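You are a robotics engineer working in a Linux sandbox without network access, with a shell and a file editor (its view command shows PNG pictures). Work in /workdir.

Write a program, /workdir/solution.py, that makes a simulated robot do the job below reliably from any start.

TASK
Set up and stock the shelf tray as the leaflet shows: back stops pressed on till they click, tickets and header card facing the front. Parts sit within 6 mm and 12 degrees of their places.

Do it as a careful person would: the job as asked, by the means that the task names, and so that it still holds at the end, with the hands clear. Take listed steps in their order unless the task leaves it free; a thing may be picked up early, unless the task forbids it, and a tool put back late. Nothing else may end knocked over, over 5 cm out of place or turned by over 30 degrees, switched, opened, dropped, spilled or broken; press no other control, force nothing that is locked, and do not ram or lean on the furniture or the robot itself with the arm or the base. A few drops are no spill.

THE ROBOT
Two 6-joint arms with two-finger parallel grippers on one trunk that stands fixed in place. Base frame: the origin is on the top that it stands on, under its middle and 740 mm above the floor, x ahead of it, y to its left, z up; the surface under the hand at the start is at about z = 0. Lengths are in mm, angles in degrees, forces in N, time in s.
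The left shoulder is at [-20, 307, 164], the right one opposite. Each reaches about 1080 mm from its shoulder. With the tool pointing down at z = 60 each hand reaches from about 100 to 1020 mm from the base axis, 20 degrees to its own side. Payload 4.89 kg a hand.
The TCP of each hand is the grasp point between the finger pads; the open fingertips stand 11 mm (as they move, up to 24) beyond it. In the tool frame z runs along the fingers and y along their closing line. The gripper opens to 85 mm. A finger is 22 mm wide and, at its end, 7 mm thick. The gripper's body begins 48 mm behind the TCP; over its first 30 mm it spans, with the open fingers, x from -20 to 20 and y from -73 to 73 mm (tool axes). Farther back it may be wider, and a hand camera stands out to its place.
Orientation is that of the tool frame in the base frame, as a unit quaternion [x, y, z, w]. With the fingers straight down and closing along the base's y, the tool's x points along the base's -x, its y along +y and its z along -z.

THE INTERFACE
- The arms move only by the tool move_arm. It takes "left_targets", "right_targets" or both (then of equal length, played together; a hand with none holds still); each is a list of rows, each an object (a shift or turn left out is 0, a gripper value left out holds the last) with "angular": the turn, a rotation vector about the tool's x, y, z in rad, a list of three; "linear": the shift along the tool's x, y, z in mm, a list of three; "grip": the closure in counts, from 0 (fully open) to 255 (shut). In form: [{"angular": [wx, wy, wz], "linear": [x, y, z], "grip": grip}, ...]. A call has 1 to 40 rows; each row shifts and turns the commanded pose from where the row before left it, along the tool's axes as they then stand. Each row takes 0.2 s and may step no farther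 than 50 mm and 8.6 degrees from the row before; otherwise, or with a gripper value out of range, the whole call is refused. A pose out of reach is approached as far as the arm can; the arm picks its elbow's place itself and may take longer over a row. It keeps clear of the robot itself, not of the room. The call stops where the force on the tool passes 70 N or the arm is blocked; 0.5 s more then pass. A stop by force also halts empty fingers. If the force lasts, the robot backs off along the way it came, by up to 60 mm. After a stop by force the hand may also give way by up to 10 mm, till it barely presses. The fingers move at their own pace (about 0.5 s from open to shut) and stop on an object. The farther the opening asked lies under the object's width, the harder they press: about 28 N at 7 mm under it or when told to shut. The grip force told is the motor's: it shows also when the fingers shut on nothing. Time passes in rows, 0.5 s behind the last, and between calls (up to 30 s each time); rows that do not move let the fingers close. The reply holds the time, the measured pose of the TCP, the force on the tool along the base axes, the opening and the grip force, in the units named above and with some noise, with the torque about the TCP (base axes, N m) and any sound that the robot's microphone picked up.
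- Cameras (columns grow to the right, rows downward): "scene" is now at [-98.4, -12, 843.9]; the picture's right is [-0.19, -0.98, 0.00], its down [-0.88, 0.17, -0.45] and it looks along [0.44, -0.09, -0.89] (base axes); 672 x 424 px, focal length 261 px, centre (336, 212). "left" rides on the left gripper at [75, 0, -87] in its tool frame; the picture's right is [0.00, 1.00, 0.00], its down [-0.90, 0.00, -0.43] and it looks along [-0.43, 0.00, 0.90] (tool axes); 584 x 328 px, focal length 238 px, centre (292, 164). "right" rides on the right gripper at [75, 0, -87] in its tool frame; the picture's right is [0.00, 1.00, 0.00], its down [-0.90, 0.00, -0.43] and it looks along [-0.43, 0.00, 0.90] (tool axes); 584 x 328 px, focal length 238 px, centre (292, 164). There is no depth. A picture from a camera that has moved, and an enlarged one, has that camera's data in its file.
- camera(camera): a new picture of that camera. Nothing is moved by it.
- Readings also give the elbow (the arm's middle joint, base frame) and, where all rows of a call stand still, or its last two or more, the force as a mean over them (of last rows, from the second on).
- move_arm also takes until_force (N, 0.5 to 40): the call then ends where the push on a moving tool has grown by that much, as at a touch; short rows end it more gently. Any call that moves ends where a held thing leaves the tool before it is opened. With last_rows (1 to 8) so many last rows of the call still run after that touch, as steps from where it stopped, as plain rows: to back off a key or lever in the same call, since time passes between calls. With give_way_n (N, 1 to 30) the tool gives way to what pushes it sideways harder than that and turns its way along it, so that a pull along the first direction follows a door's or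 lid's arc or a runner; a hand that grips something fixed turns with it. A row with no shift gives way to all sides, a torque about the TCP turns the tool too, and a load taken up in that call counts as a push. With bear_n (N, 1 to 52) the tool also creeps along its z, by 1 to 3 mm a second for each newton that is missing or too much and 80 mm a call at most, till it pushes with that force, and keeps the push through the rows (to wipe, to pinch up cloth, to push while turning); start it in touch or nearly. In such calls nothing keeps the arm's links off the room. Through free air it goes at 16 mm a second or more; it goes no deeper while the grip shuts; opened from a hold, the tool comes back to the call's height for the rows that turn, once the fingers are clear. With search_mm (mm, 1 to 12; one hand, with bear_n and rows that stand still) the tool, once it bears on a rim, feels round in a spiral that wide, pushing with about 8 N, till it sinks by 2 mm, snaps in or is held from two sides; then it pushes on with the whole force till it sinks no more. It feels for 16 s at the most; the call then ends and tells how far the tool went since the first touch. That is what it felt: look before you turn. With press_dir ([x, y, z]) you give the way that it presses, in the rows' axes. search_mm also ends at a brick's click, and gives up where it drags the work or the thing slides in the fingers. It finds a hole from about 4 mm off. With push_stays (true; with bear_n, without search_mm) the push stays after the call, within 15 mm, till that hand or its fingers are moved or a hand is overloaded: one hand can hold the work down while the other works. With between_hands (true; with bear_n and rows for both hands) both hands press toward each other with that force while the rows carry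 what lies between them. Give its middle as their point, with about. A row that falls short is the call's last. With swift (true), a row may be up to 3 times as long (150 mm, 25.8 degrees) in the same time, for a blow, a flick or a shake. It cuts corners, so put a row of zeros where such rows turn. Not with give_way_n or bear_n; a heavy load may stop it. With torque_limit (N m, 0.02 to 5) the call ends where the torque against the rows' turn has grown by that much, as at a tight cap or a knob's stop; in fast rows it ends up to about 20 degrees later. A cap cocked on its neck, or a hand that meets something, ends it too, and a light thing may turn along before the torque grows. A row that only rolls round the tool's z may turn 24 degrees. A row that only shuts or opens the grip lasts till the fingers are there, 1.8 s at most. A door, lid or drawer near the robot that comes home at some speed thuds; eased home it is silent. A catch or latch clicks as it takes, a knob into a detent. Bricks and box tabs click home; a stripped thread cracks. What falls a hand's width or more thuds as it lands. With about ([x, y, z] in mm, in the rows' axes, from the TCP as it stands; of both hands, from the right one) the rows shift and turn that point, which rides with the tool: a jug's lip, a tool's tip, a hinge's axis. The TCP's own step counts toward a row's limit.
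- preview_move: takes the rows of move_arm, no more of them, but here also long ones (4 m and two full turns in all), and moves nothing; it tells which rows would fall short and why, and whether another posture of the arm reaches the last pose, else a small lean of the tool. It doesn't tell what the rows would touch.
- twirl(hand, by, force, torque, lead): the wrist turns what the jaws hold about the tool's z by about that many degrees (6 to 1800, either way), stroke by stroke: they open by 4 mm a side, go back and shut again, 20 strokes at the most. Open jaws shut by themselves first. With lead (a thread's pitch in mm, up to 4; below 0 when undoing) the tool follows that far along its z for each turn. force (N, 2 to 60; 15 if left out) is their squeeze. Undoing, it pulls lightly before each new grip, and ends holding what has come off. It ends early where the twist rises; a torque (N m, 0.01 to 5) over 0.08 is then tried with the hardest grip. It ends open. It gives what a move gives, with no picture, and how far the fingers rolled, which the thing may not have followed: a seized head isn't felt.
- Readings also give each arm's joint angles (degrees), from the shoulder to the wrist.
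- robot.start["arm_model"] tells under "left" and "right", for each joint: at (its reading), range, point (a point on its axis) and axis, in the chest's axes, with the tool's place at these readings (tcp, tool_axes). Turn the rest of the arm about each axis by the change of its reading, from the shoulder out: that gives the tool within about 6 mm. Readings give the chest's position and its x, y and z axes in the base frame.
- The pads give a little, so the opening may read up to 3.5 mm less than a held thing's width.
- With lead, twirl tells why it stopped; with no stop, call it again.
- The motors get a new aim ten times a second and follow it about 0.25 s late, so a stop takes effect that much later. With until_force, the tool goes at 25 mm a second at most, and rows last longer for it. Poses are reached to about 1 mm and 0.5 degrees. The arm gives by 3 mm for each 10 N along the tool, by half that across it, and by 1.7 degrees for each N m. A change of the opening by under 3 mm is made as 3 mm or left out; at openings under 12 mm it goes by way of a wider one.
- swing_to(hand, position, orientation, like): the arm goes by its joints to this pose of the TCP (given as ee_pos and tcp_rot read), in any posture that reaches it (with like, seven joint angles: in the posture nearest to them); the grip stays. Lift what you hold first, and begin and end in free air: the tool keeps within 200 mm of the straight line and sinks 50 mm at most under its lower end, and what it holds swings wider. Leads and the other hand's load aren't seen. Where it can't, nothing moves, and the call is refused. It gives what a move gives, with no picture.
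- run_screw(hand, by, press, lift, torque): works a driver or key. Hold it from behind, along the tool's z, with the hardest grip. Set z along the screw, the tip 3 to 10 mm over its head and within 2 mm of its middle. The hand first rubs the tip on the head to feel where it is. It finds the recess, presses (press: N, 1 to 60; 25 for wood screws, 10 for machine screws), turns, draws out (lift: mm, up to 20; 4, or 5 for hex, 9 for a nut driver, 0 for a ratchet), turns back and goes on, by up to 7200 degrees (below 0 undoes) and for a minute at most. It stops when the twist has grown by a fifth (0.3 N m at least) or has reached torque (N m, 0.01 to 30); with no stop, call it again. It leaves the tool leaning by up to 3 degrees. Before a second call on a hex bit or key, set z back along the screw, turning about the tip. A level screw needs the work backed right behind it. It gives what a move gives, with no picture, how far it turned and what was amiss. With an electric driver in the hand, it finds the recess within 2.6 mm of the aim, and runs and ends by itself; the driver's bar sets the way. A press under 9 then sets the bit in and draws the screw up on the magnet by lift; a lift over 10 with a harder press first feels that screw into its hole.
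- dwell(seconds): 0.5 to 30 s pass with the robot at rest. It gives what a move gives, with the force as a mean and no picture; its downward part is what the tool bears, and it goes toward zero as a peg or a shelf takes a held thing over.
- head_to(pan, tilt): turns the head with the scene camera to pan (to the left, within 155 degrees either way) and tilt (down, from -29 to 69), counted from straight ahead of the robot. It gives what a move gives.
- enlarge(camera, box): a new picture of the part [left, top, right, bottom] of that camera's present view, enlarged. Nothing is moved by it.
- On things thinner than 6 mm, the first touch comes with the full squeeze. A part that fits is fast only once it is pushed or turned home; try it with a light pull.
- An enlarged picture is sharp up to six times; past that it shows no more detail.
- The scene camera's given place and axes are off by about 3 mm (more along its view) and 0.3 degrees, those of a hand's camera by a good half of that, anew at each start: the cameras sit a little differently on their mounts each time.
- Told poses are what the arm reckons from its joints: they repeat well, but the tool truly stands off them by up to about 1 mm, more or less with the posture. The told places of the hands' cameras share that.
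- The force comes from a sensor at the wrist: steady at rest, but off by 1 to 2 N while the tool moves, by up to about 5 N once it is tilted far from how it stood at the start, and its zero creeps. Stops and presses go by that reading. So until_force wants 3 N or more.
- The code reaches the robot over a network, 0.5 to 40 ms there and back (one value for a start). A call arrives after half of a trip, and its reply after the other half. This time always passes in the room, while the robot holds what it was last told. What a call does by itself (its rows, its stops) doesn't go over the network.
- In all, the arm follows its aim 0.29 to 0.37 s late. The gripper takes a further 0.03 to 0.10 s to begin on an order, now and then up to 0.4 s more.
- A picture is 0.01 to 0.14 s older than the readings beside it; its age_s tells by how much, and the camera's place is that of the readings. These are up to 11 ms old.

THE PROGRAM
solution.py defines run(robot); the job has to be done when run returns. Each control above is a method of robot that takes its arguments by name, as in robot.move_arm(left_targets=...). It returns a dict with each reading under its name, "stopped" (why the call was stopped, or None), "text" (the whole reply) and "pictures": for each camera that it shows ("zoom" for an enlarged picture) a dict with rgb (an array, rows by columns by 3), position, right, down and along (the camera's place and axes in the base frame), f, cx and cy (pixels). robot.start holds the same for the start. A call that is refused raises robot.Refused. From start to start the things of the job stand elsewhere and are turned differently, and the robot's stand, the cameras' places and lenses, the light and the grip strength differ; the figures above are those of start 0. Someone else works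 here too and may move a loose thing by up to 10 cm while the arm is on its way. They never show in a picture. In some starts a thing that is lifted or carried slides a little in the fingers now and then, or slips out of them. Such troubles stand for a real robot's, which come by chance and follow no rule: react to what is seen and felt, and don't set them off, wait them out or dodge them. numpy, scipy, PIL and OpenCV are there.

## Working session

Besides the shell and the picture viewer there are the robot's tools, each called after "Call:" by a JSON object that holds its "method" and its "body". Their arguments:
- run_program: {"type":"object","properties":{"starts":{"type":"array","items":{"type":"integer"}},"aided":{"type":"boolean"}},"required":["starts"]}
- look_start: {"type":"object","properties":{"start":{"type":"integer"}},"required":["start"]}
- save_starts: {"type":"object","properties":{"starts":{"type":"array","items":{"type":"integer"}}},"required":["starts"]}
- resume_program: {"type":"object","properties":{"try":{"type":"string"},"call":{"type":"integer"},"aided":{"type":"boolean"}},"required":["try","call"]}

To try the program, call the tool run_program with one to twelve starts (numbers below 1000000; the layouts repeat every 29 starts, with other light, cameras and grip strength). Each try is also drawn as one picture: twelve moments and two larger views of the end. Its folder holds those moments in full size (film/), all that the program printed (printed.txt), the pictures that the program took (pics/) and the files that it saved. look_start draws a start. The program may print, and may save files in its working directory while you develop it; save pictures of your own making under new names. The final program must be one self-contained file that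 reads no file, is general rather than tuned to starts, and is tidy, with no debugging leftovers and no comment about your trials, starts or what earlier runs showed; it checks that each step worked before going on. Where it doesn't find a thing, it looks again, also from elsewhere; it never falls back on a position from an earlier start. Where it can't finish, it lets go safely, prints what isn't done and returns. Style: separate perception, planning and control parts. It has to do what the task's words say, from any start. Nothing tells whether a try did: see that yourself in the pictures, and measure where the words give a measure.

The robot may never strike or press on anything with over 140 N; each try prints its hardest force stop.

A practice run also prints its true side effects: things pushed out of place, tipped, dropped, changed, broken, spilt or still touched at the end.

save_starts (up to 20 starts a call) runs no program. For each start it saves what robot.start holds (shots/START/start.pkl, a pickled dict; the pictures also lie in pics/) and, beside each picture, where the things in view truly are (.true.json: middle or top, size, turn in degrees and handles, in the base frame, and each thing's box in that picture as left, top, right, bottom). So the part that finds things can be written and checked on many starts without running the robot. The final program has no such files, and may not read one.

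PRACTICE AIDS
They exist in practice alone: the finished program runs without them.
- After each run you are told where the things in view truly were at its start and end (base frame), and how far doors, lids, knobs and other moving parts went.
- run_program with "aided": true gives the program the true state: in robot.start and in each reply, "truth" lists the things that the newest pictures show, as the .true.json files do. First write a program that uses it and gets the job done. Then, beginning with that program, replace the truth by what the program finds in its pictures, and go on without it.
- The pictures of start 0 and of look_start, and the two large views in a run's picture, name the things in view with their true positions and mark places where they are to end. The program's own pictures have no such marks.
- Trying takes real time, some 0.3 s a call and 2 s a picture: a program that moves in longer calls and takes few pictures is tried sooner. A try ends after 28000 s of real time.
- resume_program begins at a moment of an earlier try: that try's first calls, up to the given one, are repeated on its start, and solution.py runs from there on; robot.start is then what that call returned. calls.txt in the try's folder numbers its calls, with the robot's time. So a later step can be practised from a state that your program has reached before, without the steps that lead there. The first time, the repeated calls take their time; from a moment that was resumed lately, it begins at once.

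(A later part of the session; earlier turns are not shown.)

```bash
cd /workdir/dev; cat src/h_job.py
```

```text
# =====================================================================================
# THE JOB
# =====================================================================================

def side_view(part, degrees, back):
    """The point, height, turns and field for a look at a part in this direction, aimed so far in front of it."""
    point = part.position - apply(turn(Z, degrees), back * X)
    return point, 110 + 2 * part.position[2], [degrees], part.boxes.grown(18).corners()


class Rig:
    """The arms and cameras in the room: gets about and keeps the world up to date."""

    def __init__(self, robot):
        readings = dict(robot.start)
        self.arms = {side: Arm(robot, side, readings) for side in SIDES}
        self.cameras = Cameras(robot, self.arms)
        self.world = None
        self.barred = []        # poses of a hand that have failed
        self.stalls = []        # places that a hand didn't get past
        self.sightings = {}     # the plate's pose as each hand sees it

    def planner(self):
        return Planner(self.world, {side: arm.posture for side, arm in self.arms.items()}, self.barred, self.stalls)

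    def follow(self, arm, legs, gap=None):
        """Goes along a route. Where the arm stalls it backs off, and that place and that end are not tried again."""
        hold = arm.hold
        try:
            arm.follow(legs, gap)
        except Setback:
            if legs and arm.hold is hold:
                self.barred.append((arm.side, legs[-1][-1]))
                self.stalls.append((arm.side, arm.tool[:3, 3]))
                arm.retrace(legs, STALL_RADIUS + 30)
            raise

    def travel(self, side, tool, rests=None, gap=None):
        """Brings a hand to a pose, and first the other arm to one of the rests, or to any that leaves room."""
        arm, idle, planner = self.arms[side], self.arms[other(side)], self.planner()
        goal = Posture.reaching(side, tool)
        rests = (rests or planner.rests_beside([goal], arm.hand) or [idle.posture]) if goal else []
        for rest in sorted(rests, key=lambda rest: abs(rest.joints[0] - idle.posture.joints[0])):
            there = np.abs(rest.joints - idle.posture.joints).max() < 3
            aside = [] if there else planner.route(idle.posture, rest, idle.hand, arm.posture, arm.hand)
            legs = None if aside is None else planner.route(arm.posture, goal, arm.hand, rest, idle.hand)
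            if legs is not None:
                self.follow(idle, aside)
                self.follow(arm, legs, gap)
                return
        self.barred.append((side, tool))
        raise Setback(f"there is no way for the {side} arm")

    def look_from(self, side, point, height, turns, around=None):
        """Pictures of a point by a hand's camera, with the hand turned in these ways as far as it can be."""
        arm, planner, views = self.arms[side], self.planner(), []
        postures = filter(None, (planner.outlook(side, point, height, degrees) for degrees in turns))
        now = arm.posture.joints[5]
        for posture in sorted(postures, key=lambda posture: -posture.joints[5] * now):
            with contextlib.suppress(Setback):
                self.travel(side, posture.tool, gap=None if arm.hold else OPEN)
                views.append(self.cameras.take(side, around))
        return views

    def look_at(self, point, height, turns, around=None):
        """The same by the nearer free hand, and by the other one if that gets less than half of the pictures."""
        views = []
        for side in sorted(SIDES, key=lambda side: (bool(self.arms[side].hold), np.linalg.norm(base_of(side) - point))):
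            if 2 * len(views) < len(turns):
                views += self.look_from(side, point, height, turns, around)
        return views

    def scene_views(self):
        tiles = [Boxes.spanning((x - 220, x + 220, y - 250, y + 250, 0, 0)) for x in (150, 550) for y in (-450, 0, 450)]
        return [self.cameras.take("scene")] + [self.cameras.take("scene", tile.corners()) for tile in tiles]

    def survey(self):
        """Looks from on high without panning a shoulder, then from nearer by, and finds all things."""
        views = []
        for side, arm in self.arms.items():
            with contextlib.suppress(Setback):
                arm.move_by(80 * Z)
                for roll in sorted((-120, 0, 120), key=lambda roll: -roll * arm.posture.joints[5]):
                    arm.follow([[p.tool for p in swing(arm.posture, upright(side, arm.posture.joints[0], roll))]])
                    views.append(self.cameras.take(side))
        views = self.scene_views() + views
        self.world = World(table_spans(views))
        take_stock(views, self.world)
        for side in SIDES:
            outward = 1 if side == "left" else -1
            middle = self.world.table[1].mean()
            for x, y, turns in ((430, 120, (0,)), (400, 400, (0,)), (180, 300, (180,))):
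                views += self.look_from(side, (x, middle + outward * y), 400, turns)
        self.world = World(table_spans(views))
        take_stock(views, self.world)
        self.hunt(views)

    def hunt(self, views):
        """Looks from ever new places for what is missing on the table."""
        (near, _), (right, left) = self.world.table
        places = [(x, y, 0) for y in np.linspace(right + 250, left - 250, 4) for x in (near + 180, 500)]
        for place, degrees in zip(places + places, itertools.cycle((90, 270, 180))):
            if all(thing.kind is STOCK_BOX for thing in self.world.missing):
                return
            views += self.look_at(place, 300, [degrees])
            take_stock(views, self.world)

    def calibrate(self, side):
        """Learns how a hand's camera sits, from pictures of the plate with the hand turned."""
        plate = self.world.plate
        views = self.look_from(side, plate.position, 230, (0, 180)) + self.look_from(side, plate.position, 130, (90, 270))
        result = calibrate(views, plate.pose, self.world.obstacles(plate))
        if result:
            self.cameras.lenses[side].error, self.sightings[side] = result
            self.world.move(plate, self.sightings[side])

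    def measure(self, views, thing, reach):
        """Brings a thing's pose up to date; tells whether the views bear it out."""
        fit = refine(views, self.world, thing, reach)
        if borne_out(fit, thing):
            self.world.move(thing, fit.pose)
        return borne_out(fit, thing)

    def measure_round(self, views, part, distance):
        """Measures what stands on the table round a part; tells which of these things have gone from their places."""
        gone = []
        for thing in self.world.things:
            if (thing is not part and not thing.carrier and thing.kind is not LEAFLET
                    and thing.boxes.distance(part.position[None])[0] < distance and not self.measure(views, thing, 6)):
                seen = presence(views, self.world, thing)
                if seen.share < 0.7 and seen.looks > 0.3:
                    self.world.lose(thing)
                    gone.append(thing)
        return gone

    def look_round(self, point):
        """Pictures of the table round a point, from all sides."""
        area = Boxes.spanning(centred(450, 450, 0)).at(shift(*point[:2]))
        return self.look_at(point, 220, (0, 120, 240)), self.cameras.take("scene", area.corners())

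    def find_again(self, thing):
        """Looks for a thing round the place where it last was, then all over the table."""
        world = self.world
        world.lose(thing)
        near, far = self.look_round(thing.position)
        if thing.kind in PARTS:
            gone = self.measure_round(near, thing, 160)
            if gone:
                take_stock(near + [far], world, gone)
            self.pin_down(near + [far], thing)
        take_stock(near + [far], world)
        self.hunt(near + [far])

    def pin_down(self, views, part):
        """Looks closely at the places where a lost part may be."""
        for pose in likely_poses(views, self.world, part)[:3]:
            close = self.look_at(pose[:3, 3], 170, (60, 180, 300), part.kind.shape.boxes.grown(20).at(pose).corners())
            spot, support = fit_fallen(close, self.world, part, pose)
            if support > 0.35:
                stayed = spot.slot and spot.slot is part.slot
                vars(part).update(vars(spot), found=True, doubtful=part.doubtful if stayed else part.kind in PRINTS)
                return
        part.carrier, part.slot, part.found, part.doubtful = None, None, False, part.kind in PRINTS

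    def read_print(self, part):
        """Looks at a part from one side after the other, till its print tells which way round it is."""
        facing, views, votes = heading(part.pose), [], 0
        for turned, back in ((90, 90), (-90, 90), (90, 0), (-90, 0), (45, 60), (-135, 60)):
            new = self.look_at(*side_view(part, facing + turned, back))
            if new and self.measure(views + new, part, 7):
                views += new
                votes = orient_by_print(views, self.world, part)
            if votes >= (2 if part.kind.has_front else 1):
                break
        if not views:
            self.find_again(part)
        elif part.carrier is self.world.plate:
            seats = (part.carrier.pose @ part.slot.seat @ flip for flip in FLIPS)
            part.pose = min(seats, key=lambda seat: difference(seat, part.pose)[1])
        part.doubtful = not views or not votes and part.kind.has_front and not part.slot


# Where a part is tried in its slot, along and across, from where that seems to be.
SEARCH = sorted(itertools.product(both_signs((0, 1.8, 3.6, 5.4)), both_signs((0, 1.8, 3.6))),
                key=lambda offset: np.hypot(offset[0], 1.4 * offset[1]))[:21] + [(0, 0)]


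class Job(Rig):
    """Carries the parts to their places, step by step."""

    def face_views(self, side, part):
        """A picture of a long upright part from one of its sides; from above, its ends don't show well."""
        for turned in (90, -90) if part.kind.is_long and part.pose[2, 2] > 0.9 else ():
            views = self.look_from(side, *side_view(part, heading(part.pose) + turned, 90))
            if views:
                return views
        return []

    def size_up(self, carry, earlier):
        """From over the part, measures it and its neighbours, and sees that the hand can still come down."""
        part, pick, world = carry.part, carry.pick, self.world
        gone = self.measure_round([self.cameras.take(pick.side)], part, 110)
        if not gone:
            views = [self.cameras.take(pick.side, part.boxes.grown(18).corners())]
            seen = (borne_out(refine(views, world, part, 7), part) and self.measure(earlier + views, part, 7)
                    and presence(views, world, part))
            gone = [part] if not seen or seen.share < 0.2 and seen.looks > 0.05 else []
        if gone:
            self.retry(pick, gone[0])
            raise Setback(f"the {gone[0].name} wasn't where it had been")
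        if not self.planner().approach(pick.side, part, pick.grasp):
            raise Setback(f"there is no room for the fingers at the {part.name}")

    def retry(self, reach, thing):
        """Finds a thing again after a failure; if it was where it was thought to be, that reach is at fault."""
        before = thing.position
        self.find_again(thing)
        if np.linalg.norm(thing.position - before) < 3:
            self.barred.append((reach.side, reach.tool))

    def pick(self, carry):
        arm, part, grasp, way = self.arms[carry.pick.side], carry.part, carry.pick.grasp, carry.pick.way
        views = self.face_views(arm.side, part)
        self.travel(arm.side, along(way, 90) @ carry.pick.tool, carry.pick.rests, grasp.opening)
        self.size_up(carry, views)
        try:
            self.grip(arm, part, grasp, way)
        except Setback:
            arm.set_gap(grasp.opening)
            arm.move_by(60 * way, 8)
            self.retry(carry.pick, part)
            raise
        arm.move_by(carry.pick.lift, 8)

    def grip(self, arm, part, grasp, way):
        """Feels its way down to a part and shuts the fingers. For a low grasp, it first feels for the ground."""
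        tool = part.pose @ grasp.tool
        growth = (fingertip(grasp.width) - fingertip(grasp.opening)) * -(tool[:3, 2] @ way)
        if arm.feel(along(way, growth + 8 if grasp.low else 0) @ tool, way, 6):
            raise Setback(f"the fingers met something beside the {part.name}")
        if grasp.low:
            touched = arm.feel(along(way, -growth - 3) @ tool, way, 4, 1.5)
            arm.go(along(way, growth + 0.6) @ arm.aim if touched else tool)
        arm.take_hold(part, grasp)

    def hand_over(self, carry):
        giver, taker, part, grasp = self.arms[carry.pick.side], self.arms[carry.put.side], carry.part, carry.put.grasp
        self.travel(giver.side, carry.meeting @ inverse(giver.hold.pose))
        tool = part.pose @ grasp.tool
        self.travel(taker.side, tool @ shift(z=-120), [giver.posture], grasp.opening)
        try:
            if taker.feel(tool, -tool[:3, 2], 6):
                raise Setback(f"the fingers met something beside the {part.name}")
            taker.take_hold(part, grasp)
        except Setback:
            self.barred.append((taker.side, tool))
            taker.set_gap(grasp.opening)
            taker.go(tool @ shift(z=-120))
            raise
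        giver.let_go()
        giver.go(giver.aim @ shift(z=-120))

    def touch(self, arm, pose, above, force):
        """Lowers the held part to a pose from this far above it; tells how far short of it it ends."""
        tool = pose @ inverse(arm.hold.pose)
        height = (arm.aim - tool)[2, 3]
        if height < above + 3:
            arm.move_by((above + 4 - height) * Z, 8)
        if not arm.feel(shift(z=above) @ tool, Z, 6):
            arm.aim = arm.tool
            arm.feel(shift(z=-3 - 0.3 * force) @ tool, Z, force, 1.2)
        return (arm.tool - tool)[2, 3]

    def feel_slide(self, arm, spot, most):
        """Sets the part on its slot's rim. That tells how far it has slid in the fingers, and levels a long one."""
        force = 18 if arm.hold.part.kind.is_long else 5
        slid = self.touch(arm, spot.pose @ shift(0, -4.5, spot.slot.rim), most + 2, force)
        arm.hold.pose = arm.hold.pose @ shift(z=-max(slid, 0))

    def lower(self, arm, spot):
        """Feels the held part down onto its spot, firmly enough for a slot's lead-in to guide it."""
        part, rim = arm.hold.part, spot.slot.rim if spot.slot else 0
        near, force = (2.5 if part.kind.is_long else 4, 10) if rim else (9 if spot.carrier else 25, 5)
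        short = self.touch(arm, spot.pose, rim + 12, force)
        for count, offset in enumerate(SEARCH):
            if short < near:
                return
            if rim and (count in (0, 9) or short < rim - 4):
                self.feel_slide(arm, spot, short)
            short = self.touch(arm, spot.pose @ shift(*offset), max(rim, short) + 3, force)
        # Without a rim, a part that ends a little short wherever it is tried has slid in the fingers.
        if short >= (near if rim else max(near, 15)):
            part.doubtful = True
            if spot.carrier:
                self.world.lose(spot.carrier)
            arm.move_by(60 * Z, 10)
            raise Setback(f"the {part.name} didn't go into its place")

    def press(self, arm):
        """Pushes straight down on a back stop; tells whether it has clicked."""
        if not arm.clicked:
            arm.feel(shift(z=-14) @ arm.aim, Z, 36, 1.0)
            arm.play([arm.aim])
        return arm.clicked

    def press_on_top(self, arm, part):
        """The same with the shut fingertips."""
        top = shift(*apply(part.pose, part.kind.height / 2 * Z)) @ turn(Z, heading(arm.aim) + 90) @ DOWN
        self.travel(arm.side, shift(z=fingertip(0) + 25) @ top, gap=0)
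        arm.feel(shift(z=fingertip(0) - 4) @ top, Z, 5, 1.5)
        self.press(arm)
        arm.move_by(80 * Z, 15)

    def take_aim(self, carry):
        """From over a slot, measures where it is. A hand's load hides much, so its earlier sighting counts for more."""
        side, spot, carrier, world = carry.put.side, carry.spot, carry.spot.carrier, self.world
        seat, views = inverse(carrier.pose) @ spot.pose, [self.cameras.take(side)]
        fit, wider = (refine(views, world, carrier, reach) for reach in (5, 18))
        if not borne_out(fit, carrier) or carrier is world.plate and wider.support > fit.support + 0.04:
            self.retry(carry.put, carrier)
            raise Setback(f"the {carrier.name} wasn't where it had been")
        if carrier is world.plate and side in self.sightings:
            world.move(carrier, self.sightings[side])
            unmoved = refine(views, world, carrier, 1.5)
            if unmoved.support > fit.support - 0.08:
                fit.pose = between(carrier.pose, unmoved.pose, 0.3)
        world.move(carrier, fit.pose)
        spot.pose = carrier.pose @ seat

    def put(self, carry):
        arm, part, spot = self.arms[carry.put.side], carry.part, carry.spot
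        over = shift(z=TRAVEL_HEIGHT + 2 - arm.hand.at(carry.put.tool).corners()[..., 2].min())
        self.travel(arm.side, over @ carry.put.tool, carry.put.rests)
        if spot.carrier:
            self.take_aim(carry)
        arm.clicked = False
        self.lower(arm, spot)
        snaps = part.kind is STOP and spot.carrier
        if snaps:
            self.press(arm)
        arm.let_go()
        vars(part).update(vars(spot), found=True, doubtful=part.doubtful or part.kind.has_front)
        arm.move_by(80 * Z, 15)
        if snaps and not arm.clicked:
            self.press_on_top(arm, part)
        if snaps and not arm.clicked:
            part.carrier, part.slot, part.found = None, None, False
            raise Setback(f"the {part.name} didn't click")

    def carry_out(self, carry):
        if not carry.part.hold:
            if not self.planner().passable(carry):
                self.barred.append((carry.pick.side, carry.pick.tool))
                raise Setback(f"there is no way on with the {carry.part.name}")
            self.pick(carry)
        if carry.meeting is not None:
            self.hand_over(carry)
        self.put(carry)

    def draw_tray_clear(self):
        """Pulls the empty tray a little away from the mast, where that is needed."""
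        carry = self.world.plate.found and self.planner().tray_pull()
        if not carry:
            return
        arm = self.arms[carry.pick.side]
        with contextlib.suppress(Setback):
            self.pick(carry)
        if arm.hold:
            arm.let_go()
            carry.part.found = True
            arm.move_by(80 * Z, 15)

    def slide(self, slide):
        """Sets the fingertips on a lying part and draws it along. A card may end near the edge, so it is measured first."""
        arm, part, way = self.arms[slide.side], slide.part, -slide.tool[:3, 2]
        self.travel(arm.side, along(way, 90) @ slide.tool, slide.rests, slide.gap)
        if part.kind is HEADER and not self.measure([self.cameras.take(arm.side)], part, 5):
            self.retry(slide, part)
            raise Setback(f"the {part.name} wasn't where it had been")
        if not arm.feel(along(way, 15) @ slide.tool, way, 6) and arm.feel(along(way, -5) @ slide.tool, way, 4, 2):
            arm.play(paced([arm.aim, slide.motion @ arm.aim], 8, 3), bear_n=7, press_dir=(-arm.aim[2, :3]).tolist())
            arm.aim, part.pose = arm.tool, slide.motion @ part.pose
        else:
            self.barred.append((arm.side, slide.tool))
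        with contextlib.suppress(Setback):
            arm.go(arm.aim @ shift(z=-60))
        self.find_again(part)

    def scoop(self, part, tools):
        """Gets a finger under a flat card's edge, raises that, and shuts the hand on the card's faces."""
        arm, (over, beside, under, raised, clear) = self.arms["right"], tools
        self.travel(arm.side, over, gap=OPEN)
        try:
            if arm.feel(beside, Z, 6) or arm.play(paced([beside, under], 4, 3), until_force=6):
                raise Setback(f"the fingers didn't get under the {part.name}")
            arm.go(raised, 4)
            grasp = min((grasp for grasp in top_grasps(part.kind) if grasp.tool[2, 2] < -0.999),
                        key=lambda grasp: difference(part.pose @ grasp.tool, raised)[1])
            part.pose = raised @ inverse(grasp.tool)
            arm.take_hold(part, grasp)
        except Setback:
            arm.set_gap(OPEN)
            arm.follow([[arm.aim, beside, over] if arm.aim[2, 3] < under[2, 3] + 5 else [arm.aim, clear]], step=10)
            self.find_again(part)
            raise
        arm.go(clear, 8)

    def work_free(self, kind):
        """Does something about a lying part of this kind that no hand gets at; tells whether there was anything to do."""
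        if any(arm.hold for arm in self.arms.values()):
            return False
        planner = self.planner()
        for part in [part for part in self.world.loose_parts if part.kind is kind and abs(part.pose[2, 2]) < 0.7]:
            scoop = planner.scoop(part, part.pose)
            slide = None if scoop else planner.slide(part)
            if scoop:
                self.scoop(part, scoop)
            elif slide:
                self.slide(slide)
            if scoop or slide:
                return True
        return False

    def inspect(self, slots):
        """Looks at the parts in these slots with each hand, from front and back; tells whether all is well."""
        world, plate, views = self.world, self.world.plate, []
        for side, turns in zip(SIDES, ((50, 230), (130, 310))):
            own = self.look_from(side, plate.position, 200, heading(plate.pose) + np.array(turns))
            if self.measure(own, plate, 4):
                self.sightings[side] = plate.pose
            views += own
        shown = registered(views, world)
        if views and not shown:
            self.find_again(plate)
            return False
        for part in [part for part in world.riders(plate) if part.slot in slots]:
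            fit = fit_seated(shown, world, part)
            if fit.count > 40 and fit.support < 0.26:
                self.find_again(part)
            elif fit.count > 40:
                part.pose = fit.pose
        return not world.open_slots(slots)

    def prepare(self, kind):
        """Finds what is lost, calibrates what can be by now, and looks at the parts of this kind that are in doubt."""
        for thing in self.world.missing:
            if not thing.found and thing.position.any() and thing.kind is not STOCK_BOX:
                self.find_again(thing)
        for side in SIDES:
            if self.world.plate.found and not self.cameras.lenses[side].error.any() and not self.arms[side].hold:
                self.calibrate(side)
        for part in self.world.things:
            if part.kind is kind and part.doubtful and kind in PRINTS:
                self.read_print(part)
            elif part.kind is kind:
                part.doubtful = False

    def do_step(self, slots):
        """Fills the slots of one step of the leaflet; tells whether that has worked."""
        for _ in range(12 + 5 * len(slots)):
            try:
                self.prepare(slots[0].kind)
                empty = self.world.open_slots(slots)
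                if not empty:
                    # A back stop's click has told that it is home.
                    if slots[0].kind is STOP or self.inspect(slots):
                        return True
                    continue
                carry = self.world.plate.found and self.planner().next_carry(empty)
                if carry:
                    self.carry_out(carry)
                elif not self.work_free(slots[0].kind):
                    if not self.barred:
                        break
                    self.barred, self.stalls = [], []
            except Setback as setback:
                print(f"Setback: {setback}.")
        return False

    def let_go_safely(self):
        for arm in self.arms.values():
            with contextlib.suppress(Setback):
                carry = arm.hold and self.planner().set_down(arm.hold.part)
                if carry:
                    self.put(carry)
            with contextlib.suppress(Setback):
                if arm.hold:
                    arm.feel(shift(z=-arm.aim[2, 3]) @ arm.aim, Z, 5)
                    arm.let_go()
                    arm.move_by(100 * Z)

    def run(self):
        self.survey()
        with contextlib.suppress(Setback):
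            self.draw_tray_clear()
        steps = [list(slots) for _, slots in itertools.groupby(PLATE.slots, lambda slot: slot.kind)]
        unsecured = [slot for slot in PLATE.slots if slot.kind in (CARTON, TICKET, HEADER)]
        if all(self.do_step(slots) for slots in steps) and not self.inspect(unsecured):
            all(self.do_step(slots) for slots in steps if self.world.open_slots(slots))
        self.let_go_safely()
        undone = [Thing(slot.kind, slot.colour).name for slot in self.world.open_slots(PLATE.slots)]
        print("Not in place: " + ", ".join(undone) if undone else "The tray is set up and stocked.")


def run(robot):
    Job(robot).run()
```

```bash
cd /workdir/dev; cat src/e_track.py; sed -n 180,270p src/d_look.py
```

```text
def anyhow(shift_by, turn_by):
    """The freedoms of a part that leans on others."""
    return np.diag([shift_by] * 3 + [turn_by] * 3)


def in_slot(kind, shift_by):
    """The freedoms of a flat part that a slot holds upright."""
    degrees = min(12, np.degrees(2 * shift_by / kind.shape.size[0]))
    return [(shift_by, 0, 0, 0, 0, 0), (0, 0, shift_by, 0, 0, 0), (0, 0, 0, 0, degrees, 0)]


def free_seats(world, part):
    """Wherever the part may have dropped in. A back stop sits only where it was pressed on."""
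    return [Spot(carrier.pose @ slot.seat, carrier, slot) for carrier in world.things for slot in carrier.kind.slots
            if slot is part.slot or slot.kind is part.kind is not STOP and not world.sitting_in(slot)]


def search_fallen(views, world, part, on_tray=False):
    """By its colour, the likeliest pose of a part that may lie or lean anyhow near where it last was, or on the tray."""
    sights = [(TraySight if on_tray else Sight)(view, world, [part]) for view in views]
    skin, shape = skin_of(part.kind, (part.colour,), True), part.kind.shape
    spans = world.plate.position[:2, None] + (-150, 150) if on_tray else part.position[:2, None] + (-280, 280)
    random, size, count = np.random.default_rng(0), shape.size.max(), 20000
    spots = np.array([spot for z in (8, 35, 70) for spot in hot_spots(sights, (part.colour,), spans, z, size, 4)])
    poses = np.tile(np.eye(4), (count, 1, 1))
    angles = random.normal(size=(count, 3)) * (999, 10 if part.kind.is_long and not on_tray else 999, 999)
    poses[:, :3, :3] = Rotation.from_euler("ZYX", angles, degrees=True).as_matrix()
    poses[:, :3, 3] = random.choice(spots, count) + random.normal(0, size / 8, (count, 3))
    lowest = random.uniform(10, 60, count) if on_tray else random.exponential(10, count)
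    poses[:, 2, 3] = lowest - (poses[:, 2, :3] @ shape.corners.T).min(1)
    starts = [*poses[np.argsort(-merit(sights, skin.thinned(), poses))[:40]], part.pose,
              search(sights, skin, part.kind, spans).pose] + [seat.pose for seat in free_seats(world, part)]

    def score(poses):
        sunk = np.maximum(-(poses[:, 2, :3] @ shape.corners.T + poses[:, 2, 3:]).min(1) - 1, 0)
        return merit(sights, skin, poses) - sunk * skin.area / 20

    best = climb(score, np.array(starts), anyhow(size / 16, 8), 24)[0]
    return climb(score, np.array([best @ flip for flip in FLIPS]), anyhow(size / 24, 5), 24, keep=4)[0]


def fit_part(views, world, part, pose, freedoms, pivot=None, reach=5):
    return fit_outline(views, part.kind.shape, pose, freedoms, reach, world.obstacles(part), edge_paints(part), pivot)


def registered(views, world):
    """The views that show the plate, each set off so that it shows it just where it is thought to be."""
    fits = [refine([view], world, world.plate, 4) for view in views]
    for view, fit in zip(views, fits):
        view.pose = world.plate.pose @ inverse(fit.pose) @ view.pose
    return [view for view, fit in zip(views, fits) if borne_out(fit, world.plate)]


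def fit_seated(views, world, part):
    """Fits a part in the tray: at its seat, unless the edges clearly show it riding up in its slot."""
    seat = min(world.seats(part.slot), key=lambda seat: difference(seat, part.pose)[1])
    if not part.slot.rim:
        return fit_part(views, world, part, seat, on_table(5, 8), reach=9)
    home = fit_part(views, world, part, seat, in_slot(part.kind, 1), seat, 2)
    raised = fit_part(views, world, part, seat @ shift(z=5), in_slot(part.kind, 6), seat, 12)
    return raised if raised.support > home.support + 0.06 and raised.pose[2, 3] > seat[2, 3] else home


def fit_lodged(views, world, part):
    """The best fit of a part that has caught with one end in its slot."""
    seat, length = part.carrier.pose @ part.slot.seat, part.kind.shape.size[0]
    starts = [seat @ shift(x, 0, up + length / 2 * abs(np.sin(np.radians(degrees)))) @ turn(Y, degrees)
              for x in (-20, -10, 0, 10, 20) for up in (0, 10) for degrees in np.linspace(-1, 1, 5) * min(2400 / length, 30)]
    return max((fit_part(views, world, part, start, in_slot(part.kind, 6), start, 12) for start in starts),
               key=lambda fit: fit.support * fit.count)


def likely_poses(views, world, part):
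    """Where a lost part may be, in a slot or anyhow; the poses that the most edges bear out come first."""
    near = [view for view in views if view.lens.trust == 1] or views
    fits = [fit_part(near, world, part, seat.pose, on_table(3, 2)) for seat in free_seats(world, part)]
    fits += [fit_lodged(near, world, part)] if part.slot and part.slot.rim else []
    fits = [fit for fit in fits if fit.support > 0.35]
    if part.kind is DIVIDER and world.plate.found and difference(part.pose, world.plate.pose)[0] < 350:
        fits.append(fit_part(near, world, part, search_fallen(near, world, part, True), anyhow(3, 3)))
    fits.append(fit_part(near, world, part, search_fallen(views, world, part), anyhow(3, 3)))
    return [fit.pose for fit in sorted(fits, key=lambda fit: -fit.support * fit.count)]


def levelled(pose, like):
    """The pose with the tilt and height of another, or None if they differ much."""
    axis = np.cross(like[2, :3], pose[2, :3])
    degrees = np.degrees(np.arctan2(np.linalg.norm(axis), like[2, :3] @ pose[2, :3]))
    if degrees < 4 and abs(pose[2, 3] - like[2, 3]) < 3:
        return shift(z=like[2, 3] - pose[2, 3]) @ pose @ turn(unit(axis), degrees)
    return None


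def least_moved(kind, pose, last):
    """Of the poses that look alike, the one that a part most likely took if it toppled over its foot."""
    def effort(pose):
        feet = apply(pose, -kind.height / 2 * Z) - apply(last, -kind.height / 2 * Z)
        return np.linalg.norm(feet[:2]) + difference(pose, last)[1] / 10 - 20 * pose[2, 2]

    return min((pose @ flip for flip in FLIPS[:2 if kind in (STOP, DIVIDER) else 4]), key=effort)


def fit_fallen(views, world, part, pose):
    """Fits a part to the edges in close views: the spot where it rests, and how well they bear that out."""
    def fitted(pose, freedoms):
        return fit_part(views, world, part, pose, freedoms)

    offsets = [np.zeros(6), *np.random.default_rng(0).normal(0, 5.5, (20, 6))]
    starts = [pose @ nudge(offset) @ flip for offset in offsets for flip in (FLIPS[::2] if part.kind is DIVIDER else FLIPS[:1])]
    fit = max((fitted(fitted(start, anyhow(3, 3)).pose, anyhow(1.5, 1.5)) for start in starts),
              key=lambda fit: fit.support * np.sqrt(fit.count))
    seats = [seat for seat in free_seats(world, part) if difference(seat.pose, fit.pose)[0] < 6]
    levels = (levelled(fit.pose, rest @ flip) for rest in [seat.pose for seat in seats] or part.kind.rests for flip in FLIPS)
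    fit = next((fitted(level, on_table(2, 2)) for level in levels if level is not None), fit)
    spot = seats[0] if seats else Spot(fit.pose)
    spot.pose = least_moved(part.kind, fit.pose, part.pose)
    return spot, fit.support


def lettered(rows):
    """Whether brightness goes up and down along a row."""
    trend = np.polynomial.polynomial.polyfit(np.arange(rows.shape[1]), rows.T, 2)
    return (rows - np.polynomial.polynomial.polyval(np.arange(rows.shape[1]), trend)).std(1).max() > 0.045


def dark_foot(rows):
    return rows[0].mean() < rows[-1].mean() - 0.15


def pale_foot(rows):
    return rows[0].mean() > rows[-1].mean() + 0.25


# What is printed on a part: a test, the face (turned so far from the front) and the patch on it (x0, x1, z0, z1).
PRINTS = {
    TICKET: [(lettered, 0, patch) for patch in ((-20, -8, 9, 13), (8, 20, 9, 13), (-12, 12, -1, 1))],
    HEADER: [(pale_foot, 0, (x, x + 50, -12, 58)) for x in (-80, -25, 30)],
    CARTON: [(dark_foot, degrees, (-14, 14, -40, 40)) for degrees in (0, 90, 180, 270)],
}


def print_votes(view, others, kind, pose):
    """How many printed patches the view shows as they should be at this pose, less those that it shows otherwise."""
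    votes = 0
    for test, degrees, (x0, x1, z0, z1) in PRINTS[kind]:
        face = pose @ turn(Z, degrees) @ shift(y=-kind.shape.size[int(degrees % 180 == 0)] / 2)
        xs, zs = np.meshgrid(np.linspace(x0, x1, 25), np.linspace(z0, z1, 7))
        points = apply(face, np.dstack([xs, 0 * xs, zs]))
        pixels, scale = view.project(points)
        corners = points[::3, ::6].reshape(-1, 3)
        if (unit(face[:3, 3] - view.eye) @ face[:3, 1] > 0.28 and scale.max() < (x1 - x0) / 15
                and view.shows(corners, -5).all() and not others.hide(corners, view.eye).any()):
            votes += 1 if test(sample(view.tones, pixels).mean(2)) else -1
    return votes


def orient_by_print(views, world, part):
    """Turns a part's pose the way that its print speaks for; tells by how many votes, or 0 if that is open."""
    flips = {TICKET: FLIPS, HEADER: FLIPS[:2 if part.slot else 4], CARTON: FLIPS[::2]}[part.kind]
    votes = [sum(print_votes(view, world.obstacles(part), part.kind, part.pose @ flip) for view in views) for flip in flips]
    part.pose = part.pose @ flips[np.argmax(votes)]
    return max(votes) - max(sorted(votes)[-2], 0) if max(votes) > 0 else 0
    def on(cls, boxes, colours, pitch):
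        points, normals = [], []
        for centre, axes, half in zip(boxes.centres, boxes.axes, boxes.halves):
            for axis, sign in itertools.product(range(3), (-1, 1)):
                marks = [np.linspace(-1, 1, max(2, round(2 * h / pitch) + 1)) * max(h - 4, 0.87 * h) if h > 4 else [0.0]
                         for h in half]
                marks[axis] = [sign * half[axis]]
                spots = np.array(list(itertools.product(*marks)))
                points.append(centre + spots @ axes.T)
                normals.append(np.tile(sign * axes[:, axis] * 4 * half.prod() / half[axis] / len(spots), (len(spots), 1)))
        points, normals = np.concatenate(points), np.concatenate(normals)
        outside = boxes.distance(points + 0.5 * unit(normals)) > 0.1
        return cls([(colours, points[outside], normals[outside])])

    def thinned(self):
        """About a third of the patches."""
        rows = [np.random.default_rng(0).random(len(group[1])) < 0.35 for group in self.groups]
        return Skin([(colours, points[r], normals[r]) for (colours, points, normals), r in zip(self.groups, rows)])

    def at(self, pose):
        return Skin([(colours, apply(pose, points), normals @ pose[:3, :3].T) for colours, points, normals in self.groups])


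@functools.lru_cache(maxsize=None)
def skin_of(kind, colours, fallen=False):
    """What shows of a thing's faces; a holder hides the header card's foot."""
    boxes = kind.shape.boxes
    pitch = np.sqrt(np.prod(np.sort(kind.shape.size)[1:]) / 30)
    if kind is HEADER:
        return Skin.joined([Skin.on(Boxes.spanning((-100, 100, -2, 2, 20, 65)), colours, 15),
                            Skin.on(Boxes.spanning((-100, 100, -2, 2, -65 if fallen else -35, 20)), colours + ("grey",), pitch)])
    if kind is PLATE:
        return Skin.on(boxes[[0, -1]], colours, pitch)
    if kind in HOLDERS:
        return Skin.on(boxes[:1], colours + kind.slots[0].kind.colours, 0.8 * pitch)
    return Skin.on(boxes, colours, pitch)


class Sight:
    """What one view tells about things that are not yet accounted for."""

    def __init__(self, view, world, without=()):
        self.view, self.depth, self.images = view, view.robot_depth.copy(), {}
        (near, far), (_, left) = world.table
        off_table, far_off = (view.depth_of(Boxes.spanning((near + 10, far - 10, y, left - 10, -1, 0))) == FAR
                              for y in (world.brink, world.brink - HEADER.height / 2))
        self.known = dict.fromkeys(PAINTS, off_table | (self.depth < FAR))
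        self.known["teal"] = far_off | (self.depth < FAR)       # the header card may stand out over the edge
        for thing in world.things:
            if thing not in without:
                self.account_for(thing)

    def account_for(self, thing):
        depth = self.view.depth_of(thing.boxes)
        self.depth, self.images = np.minimum(self.depth, depth + 8), {}
        scale = self.view.project(thing.pose[:3, 3])[1]
        width = 2 * int(np.clip((8 if thing.kind is LEAFLET else 2) / scale, 1, 10)) + 1
        covered = cv2.dilate((depth < FAR).astype(np.uint8), np.ones((width, width), np.uint8)) > 0
        for colour in PAINTS if thing.kind is LEAFLET else (thing.colour, "grey"):
            self.known[colour] = self.known[colour] | covered

    def evidence(self, colours):
        """Two layers: how each pixel speaks for or against a new thing of these colours, and how far it sees."""
        if colours not in self.images:
            def whole(image):
                return cv2.resize(image.astype(np.float32), tuple(self.view.size), interpolation=cv2.INTER_NEAREST)

            fresh = sum(self.view.member([colour]) * whole(~self.known[colour]) for colour in colours)
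            against = 0.4 * (1 - self.view.member(colours)) + 0.6 * self.view.member(["table"])
            self.images[colours] = np.dstack([fresh - against, whole(self.depth)])
        return self.images[colours]


class TraySight(Sight):
    """For a divider on the tray: both are grey, but it shows pale against the dark rails and the back stops."""

    def __init__(self, view, world, without=()):
        super().__init__(view, world, without)
        plate = world.plate
        dark = Boxes.joined([plate.boxes[1:]] + [part.boxes for part in world.riders(plate) if part.kind is STOP])
        self.dark = cv2.erode((view.depth_of(dark) < self.depth - 7).astype(np.float32), np.ones((2, 2), np.uint8))

    def evidence(self, colours):
        if colours not in self.images:
            layers, pale = super().evidence(colours), self.view.member(("pale",))
            layers[..., 0] += pale * cv2.resize(self.dark, tuple(self.view.size)) - (self.view.member(colours) - pale)
        return self.images[colours]


def weigh(sights, skin, poses):
    """For each pose, the area that speaks for it less that against it, and the sum of both."""
```

```bash
cd /workdir/dev; grep -n "LEAFLET" src/*.py; cat src/b_world.py; cat src/e_stock.py; grep -n "def slide" -B2 -A40 src/f_plan.py
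```

```text
src/b_kit.py:120:LEAFLET = Kind("leaflet", Shape(Boxes.spanning(centred(420, 5, 326)).at(shift(z=133) @ turn(X, -36))), ("grey",))
src/b_world.py:37:    kit = [Thing(kind, colour) for kind in (LEAFLET, STOCK_BOX, STOCK_BOX, PLATE, HOLDERS[0], CARTON, *HOLDERS[1:],
src/d_look.py:236:        width = 2 * int(np.clip((8 if thing.kind is LEAFLET else 2) / scale, 1, 10)) + 1
src/d_look.py:238:        for colour in PAINTS if thing.kind is LEAFLET else (thing.colour, "grey"):
src/d_look.py:355:        turns = range(0, 180 if rest[2, 2] > 0.9 and kind is not LEAFLET else 360, 15)
src/h_job.py:130:            if (thing is not part and not thing.carrier and thing.kind is not LEAFLET


@dataclass(eq=False)
class Thing:
    kind: Kind
    colour: str
    pose: np.ndarray = field(default_factory=frame)
    carrier: "Thing" = None                 # the plate or holder that it sits in
    slot: Slot = None
    found: bool = False                     # whether its pose is known
    doubtful: bool = False                  # whether it has to be looked at before it goes into the tray
    hold: "Hold" = None                     # while it is in a hand

    @property
    def name(self):
        return f"{self.colour} {self.kind.name}" if len(self.kind.colours) > 1 else self.kind.name

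    @property
    def boxes(self):
        return self.kind.shape.boxes.at(self.pose)

    @property
    def position(self):
        return self.pose[:3, 3]


@dataclass
class Spot:
    """Somewhere for a part to rest."""
    pose: np.ndarray
    carrier: Thing = None
    slot: Slot = None


def whole_kit():
    """All that belongs on the table, what is easiest to find first."""
    kit = [Thing(kind, colour) for kind in (LEAFLET, STOCK_BOX, STOCK_BOX, PLATE, HOLDERS[0], CARTON, *HOLDERS[1:],
                                            STOP, STOP, STOP) for colour in kind.colours]
    return kit + [Thing(slot.kind, None, slot.seat, holder, slot, doubtful=slot.kind.has_front)
                  for holder in kit if holder.kind in HOLDERS for slot in holder.kind.slots]


class World:
    """What is known about the things on the table."""

    def __init__(self, table):
        self.table = table                  # its spans in x and y
        self.kit = whole_kit()
        self.plate = next(thing for thing in self.kit if thing.kind is PLATE)

    @property
    def things(self):
        return [thing for thing in self.kit if thing.found]

    @property
    def missing(self):
        return [thing for thing in self.kit if not (thing.found or thing.carrier or thing.hold)]

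    @property
    def loose_parts(self):
        return [thing for thing in self.kit if thing.kind in PARTS and (thing.found or thing.hold) and not self.in_place(thing)]

    def in_place(self, part):
        """Whether a part sits in the tray as the leaflet shows."""
        if part.carrier is not self.plate or part.colour != part.slot.colour or part.doubtful:
            return False
        offsets = [difference(seat, part.pose) for seat in self.seats(part.slot)]
        return any(distance < 4 and degrees < 7 for distance, degrees in offsets)

    def seats(self, slot):
        """The right poses for a part in a slot of the plate."""
        return [self.plate.pose @ slot.seat @ flip for flip in FLIPS[:1 if slot.kind.has_front else 2]]

    def open_slots(self, slots):
        return [slot for slot in slots if not any(part.slot is slot and self.in_place(part) for part in self.kit)]

    def riders(self, carrier):
        return [thing for thing in self.kit if thing.carrier is carrier]

    def sitting_in(self, slot):
        return next((thing for thing in self.kit if thing.slot is slot), None)

    def move(self, thing, pose):
        for rider in self.riders(thing):
            rider.pose, rider.found = pose @ inverse(thing.pose) @ rider.pose, True
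        thing.pose, thing.found = pose, True

    def lose(self, thing):
        for lost in [thing] + self.riders(thing):
            lost.found = False

    def obstacles(self, *without):
        return Boxes.joined([MAST_FOOT] + [thing.boxes for thing in self.things if thing not in without])

    @property
    def brink(self):
        """The y of the table's right edge; the spans reach a little beyond the table."""
        return self.table[1, 0] + 10

    def room(self):
        """The table's top, and the walls that may stand behind it and to its left."""
        (_, far), (_, left) = self.table
        return Boxes.spanning((-2000, 2000, -2000, 2000, -100, 0), (-2000, 2000, left + 35, 2000, 0, 2000),
                              (far - 8, 2000, -2000, 2000, 0, 2000))


def paints_of(thing):
    return (thing.colour,) if thing.colour else thing.kind.colours


def loaded_skin(world, thing):
    """The skin of a thing together with what sits in it."""
    return Skin.joined([skin_of(one.kind, paints_of(one)).at(inverse(thing.pose) @ one.pose)
                        for one in world.riders(thing) + [thing]])


def edge_paints(thing):
    """The colours that tell a thing's edges from others: the header card is half white, the plate's slots are dark."""
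    if thing.kind is DIVIDER and not thing.carrier:
        return ("pale",)
    return {PLATE: None, HEADER: ("teal", "grey")}.get(thing.kind, (thing.colour,))


def refine(views, world, thing, reach):
    """Fits a thing that rests on the table or in a slot to the edges in the views, as far as they tell."""
    degrees = min(12, np.degrees(2 * reach / thing.kind.shape.size[:2].max()))
    pivot = shift(*thing.position) @ turn(Z, heading(thing.pose))
    fit = fit_outline(views, thing.kind.shape, thing.pose, on_table(reach, degrees), 1.6 * reach,
                      world.obstacles(thing), edge_paints(thing), pivot)
    unsure = (inverse(pivot) @ fit.pose)[:2, 3] * (fit.doubt[:2] > 1.3)
    fit.pose = pivot @ shift(*-unsure) @ inverse(pivot) @ fit.pose
    return fit


def borne_out(fit, thing):
    """Whether a fit is to be believed. The plate has so many parallel edges that a wrong pose meets some of them."""
    return fit.support > (0.48 if thing.kind is PLATE else 0.3)


def best_views(views, thing, count):
    """The views that show the most of a thing, and the most sharply."""
    points = apply(thing.pose, thing.kind.shape.outline.points[::9])
    return sorted(views, key=lambda view: -view.lens.trust * (
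        view.shows(points) / np.maximum(view.project(points)[1], 1)).sum())[:count]


def orient_plate(views, world, pose):
    """The plate's outline is the same either way round, but only one way do its dark slots fit."""
    def brightness(view, fit):
        rims = apply(fit.pose, [apply(slot.floor, (x, y, slot.rim)) for slot in PLATE.slots if slot.kind is FENCE
                                for x in range(-100, 101, 5) for y in (-4, 4)])
        return sample(view.tones, view.project(rims)[0][None]).mean()

    plates = [Thing(PLATE, "grey", pose @ turn(Z, degrees)) for degrees in (0, 180)]
    views = best_views(views, plates[0], 3)
    ways = [[refine([view], world, plate, 6) for view in views] for plate in plates]
    fits = max(ways, key=lambda fits: sum(fit.support - brightness(view, fit) for view, fit in zip(views, fits)))
    return max(fits, key=lambda fit: fit.support).pose


def tell_colours(sights, parts):
    """Gives like parts their colours, each as often as the others."""
    def agreement(colours):
        return sum(Find.at(sights, skin_of(part.kind, (colour,)), part.pose).share
                   for part, colour in zip(parts, itertools.cycle(colours)))

    for part, colour in zip(parts, itertools.cycle(max(itertools.permutations(parts[0].kind.colours), key=agreement))):
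        part.colour = colour


def take_stock(views, world, things=None):
    """Finds in the views these things that stand on the table, or else all that are missing."""
    sights = [Sight(view, world) for view in views]
    for thing in things or world.missing:
        find = search(sights, loaded_skin(world, thing), thing.kind, world.table)
        if not find.sure:
            continue
        riders, seen_before = world.riders(thing), thing.position.any()
        if seen_before and thing.kind.slots:
            find.pose = min(find.pose, find.pose @ turn(Z, 180), key=lambda pose: difference(pose, thing.pose)[1])
        elif thing.kind is PLATE:
            find.pose = orient_plate(views, world, find.pose)
        world.move(thing, find.pose)
        if riders and not seen_before:
            tell_colours(sights, riders)
        for sight, new in itertools.product(sights, [thing] + riders):
            sight.account_for(new)


def presence(views, world, thing):
    """How the colours in the views agree with a thing's standing where it is thought to."""
    sights = [Sight(view, world, [thing] + world.riders(thing)) for view in views]
    return Find.at(sights, loaded_skin(world, thing), thing.pose)
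397-        return None
398-
399:    def slide(self, part):
400-        """A pull that gets a lying part more room, or a flat header card on towards the table's edge; or None."""
401-        around = Boxes.joined([self.obstacles(part)[1:], TURRETS.at(shift(z=-100))])
402-        (near, _), (right, left) = self.world.table
403-        here, boxes = part.pose, part.kind.shape.boxes.grown(6)
404-
405-        def room(pose):
406-            return boxes.at(pose).clearance(around, 80)
407-
408-        def free(a, b):
409-            least = min(room(a), 0) - 1.5
410-            return room(b) > 0 and all(room(between(a, b, share)) > least for share in np.linspace(0, 1, 16))
411-
412-        def moved(offset, degrees):
413-            return shift(*(part.position + offset)) @ turn(Z, degrees) @ shift(*-part.position) @ here
414-
415-        outward = -90 - np.degrees(np.arctan2(here[1, 2], here[0, 2]))
416-        brinks = [moved((x - here[0, 3], self.world.brink + HEADER.height / 2 - OVERHANG - here[1, 3], 0), outward)
417-                  for x in sorted(range(250, 601, 35), key=lambda x: abs(x - here[0, 3]))]
418-        brinks = [pose for pose in brinks if self.scoop(part, pose)]
419-        places = [moved(apply(turn(Z, heading(here) + degrees), length * X), spin) for length in (50, 100, 160, 230, 300)
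420-                  for spin in (0, 15, -15, 45, -45) for degrees in range(0, 360, 15)]
421-        places = [pose for pose in places
422-                  if pose[0, 3] > near + 100 and right + 100 < pose[1, 3] < left - 100 and free(here, pose)]
423-        onward = (pose for pose in places if any(free(pose, brink) and self.pull(part, pose, brink) for brink in brinks))
424-        roomier = sorted((pose for pose in places if room(pose) > room(here) + 15),
425-                         key=lambda pose: sum(difference(here, pose)) / 4 - room(pose))
426-        ends = itertools.chain((pose for pose in brinks if free(here, pose)), onward, roomier[:20])
427-        return next(filter(None, (self.pull(part, here, end) for end in ends)), None)
428-
429-    def passable(self, carry):
430-        """Whether the hand that picks a part up has a route onwards with it."""
431-        pick, hand = carry.pick, loaded(carry.part, carry.pick.grasp)
432-        onward = carry.meeting @ pick.grasp.tool if carry.meeting is not None else shift(z=104) @ carry.put.tool
433-        start, goal = (Posture.reaching(pick.side, tool) for tool in (shift(*pick.lift) @ pick.tool, onward))
434-        return bool(start and goal) and any(self.route(start, goal, hand, rest, OPEN_HAND, carry.part) is not None
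435-                                            for rest in self.rests_beside([goal], hand))
436-
437-    def route(self, start, goal, hand, neighbour, far_hand, *without):
438-        """Legs of tool poses from one posture to another, or None."""
439-        obstacles, corners = self.obstacles(*without), hand.corners().reshape(-1, 3)
```

```bash
cd /workdir; ls -t | head; ls -t runs 2>/dev/null | head; ls -dt */ | head -20; cat dev/src/g_control.py
```

```text
dev
runs
__pycache__
solution.py
tile.py
lay.py
shots
pics
start0
055_start301
055_start316
055_start313
055_start304
055_start307
055_start310
054_start190
054_start184
054_start175
053_start180
dev/
runs/
__pycache__/
shots/
pics/
start0/


# =====================================================================================
# CONTROL
# =====================================================================================

class Setback(Exception):
    """A step didn't work; the job looks again and goes on from what it finds."""


def paced(poses, step, angle=7.0):
    """Row by row along a way, starting and ending softly."""
    lengths = [max(d / step, a / angle, 1e-6) for d, a in map(difference, poses, poses[1:])]
    marks = np.concatenate([[0], np.cumsum(lengths)])
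    for count in itertools.count(1):
        speeds = np.minimum(1, np.minimum(np.arange(count) + 1, count - np.arange(count)) / 3)
        if speeds.sum() >= marks[-1]:
            break
    spots = np.interp(np.cumsum(speeds) / speeds.sum() * marks[-1], marks, np.arange(len(poses)))
    starts = np.minimum(spots.astype(int), len(poses) - 2)
    return [between(poses[i], poses[i + 1], spot - i) for i, spot in zip(starts, spots)]


@dataclass(eq=False)
class Hold:
    side: str
    part: Thing
    grasp: Grasp
    pose: np.ndarray        # of the part, in the tool's frame


class Arm:
    """One arm and its gripper. Rows are steps from the commanded pose, so that is kept track of."""

    def __init__(self, robot, side, readings):
        self.robot, self.side, self.readings = robot, side, readings
        self.aim, self.hold, self.clicked = self.tool, None, False

    def reading(self, name):
        return self.readings[f"{self.side}_{name}"]

    @property
    def tool(self):
        return frame(Rotation.from_quat(self.reading("tcp_rot")).as_matrix(), self.reading("ee_pos"))

    @property
    def posture(self):
        return Posture(self.side, np.delete(self.reading("joint angles"), 2))

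    @property
    def gap(self):
        return self.reading("finger_gap")

    @property
    def hand(self):
        """The gripper's boxes with what it holds, in the tool's frame."""
        held = [self.hold.part.kind.shape.boxes.at(self.hold.pose)] if self.hold else []
        return Boxes.joined([gripper(round(self.gap))] + held)

    def grips(self, width):
        return max(width - 4, 2) < self.gap < width + 2.5 and self.reading("grasp_force") > 4

    def play(self, poses, gap=None, **options):
        """One row for each pose, with the fingers set in the last ones; tells why it was stopped."""
        steps = [inverse(a) @ b for a, b in zip([self.aim] + poses, poses)]
        rows = [{"linear": step[:3, 3].tolist(), "angular": rotation_vector(step).tolist()} for step in steps]
        if gap is not None:
            rows[-3:][0]["grip"] = int(np.clip(round(3 * (OPEN - gap)), 0, 255))
        for first in range(0, len(rows), 40):
            self.readings.update(self.robot.move_arm(**{f"{self.side}_targets": rows[first:first + 40]}, **options))
            self.clicked |= any(sound in self.readings["text"] for sound in ("snap", "click"))
            if self.readings["stopped"]:
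                break
        self.aim = self.tool if self.readings["stopped"] else poses[-1]
        if self.hold:
            self.hold.part.pose = self.tool @ self.hold.pose
            if not self.grips(self.hold.grasp.width):
                raise Setback(f"the {self.forget_hold().part.name} slipped out of the fingers")
        return self.readings["stopped"]

    def settle(self):
        """In free air the tool stands on its aim, so what lies between them is partly a wrong belief."""
        distance, degrees = difference(self.aim, self.tool)
        aim = between(self.aim, self.tool, 0.15 if degrees < 1.2 else 1.0)
        aim[:3, 3] = between(self.aim, self.tool, 1 - 0.5 / max(distance, 1.0))[:3, 3]
        self.aim = aim

    def follow(self, legs, gap=None, step=40.0):
        """Goes along the legs of a route, through free air."""
        poses = [self.aim]
        for leg in legs:
            poses += paced([poses[-1]] + leg[1:], step)
        if not legs and gap is None:
            return
        stopped = self.play(poses[1:] or poses, gap)
        missed = difference(self.tool, poses[-1])[0] > 15
        self.settle()
        if stopped or missed:
            raise Setback(f"the {self.side} arm didn't get through: {stopped or 'it fell short'}")

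    def retrace(self, legs, distance):
        """Goes back along a route from where the arm stands, till it is so far from there."""
        way = [pose for leg in legs for pose in leg]
        apart = [difference(pose, self.tool)[0] for pose in way]
        here = int(np.argmin(apart))
        back = next((i for i in range(here, 0, -1) if apart[i] > distance), 0)
        self.follow([[self.aim] + way[back:here + 1][::-1]])

    def go(self, tool, step=25.0):
        self.follow([[self.aim, tool]], step=step)

    def move_by(self, offset, step=20.0):
        self.go(shift(*offset) @ self.aim, step)

    def feel(self, tool, way, force, step=5.0):
        """Goes to the line that leads out from a pose, then along it to the pose; tells whether it met something."""
        out = (self.aim - tool)[:3, 3] @ way
        poses = paced([self.aim, along(way, out) @ tool], 10.0, 4.0)
        poses += [along(way, rest) @ tool for rest in np.linspace(out, 0, min(int(abs(out) / step), 32) + 2)[1:]]
        met = self.play(poses, until_force=force) is not None
        if not met and difference(self.tool, tool)[0] > 8:
            met, self.aim = True, self.tool
        on_line = along(way, (self.tool - tool)[:3, 3] @ way) @ tool
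        if met and max(difference(on_line, self.tool)) < 2.5:
            self.aim = on_line
        return met

    def set_gap(self, gap):
        self.play([self.aim], gap)

    def take_hold(self, part, grasp):
        """Shuts the fingers, which centres and squares the part between them."""
        off = inverse(part.pose @ grasp.tool) @ self.tool
        self.set_gap(grasp.squeeze)
        if not self.grips(grasp.width):
            raise Setback(f"the fingers didn't get hold of the {part.name}")
        off = shift(off[0, 3], 0, off[2, 3]) @ turn(Y, np.degrees(rotation_vector(off)[1]))
        self.hold = part.hold = Hold(self.side, part, grasp, inverse(grasp.tool @ off))
        part.carrier, part.slot, part.found = None, None, False

    def forget_hold(self):
        hold, self.hold = self.hold, None
        if hold.part.hold is hold:
            hold.part.hold = None
        return hold

    def let_go(self):
        self.set_gap(self.forget_hold().grasp.release)


class Cameras:
    """Takes pictures, and knows for each what the robot itself hides."""

    def __init__(self, robot, arms):
        self.robot, self.arms = robot, arms
        self.whole = dict(robot.start["pictures"])
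        self.lenses = {"scene": Lens(0.25), "left": Lens(), "right": Lens()}

    def view_of(self, name, picture):
        arms = self.arms.values()
        return View(picture, self.lenses[name], Boxes.joined([MAST_FOOT] + [arm.hand.at(arm.tool) for arm in arms]),
                    Balls.joined([MAST] + [arm.posture.links for arm in arms]))

    def take(self, name, around=None):
        """A picture, enlarged round the given points if these lie close together."""
        whole = self.whole[name]
        size = np.array(whole["rgb"].shape[1::-1])
        if around is not None:
            pose = self.arms[name].tool @ CAMERA_MOUNT if name in SIDES else camera_pose(whole)
            local = apply(inverse(pose), np.reshape(around, (-1, 3)))
            pixels = np.clip(local[:, :2] / np.maximum(local[:, 2:], 1) * whole["f"] + size / 2, 0, size)
            span = size * np.clip((np.ptp(pixels, axis=0) / size).max(), 0.2, 1)
            if span[0] < 0.85 * size[0]:
                corner = np.clip((pixels.min(0) + pixels.max(0) - span) / 2, 0, size - span)
                box = [int(value) for value in (*corner, *(corner + span))]
                return self.view_of(name, self.robot.enlarge(camera=name, box=box)["pictures"]["zoom"])
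        self.whole[name] = self.robot.camera(camera=name)["pictures"][name]
        view = self.view_of(name, self.whole[name])
        view.balance()
        return view
```

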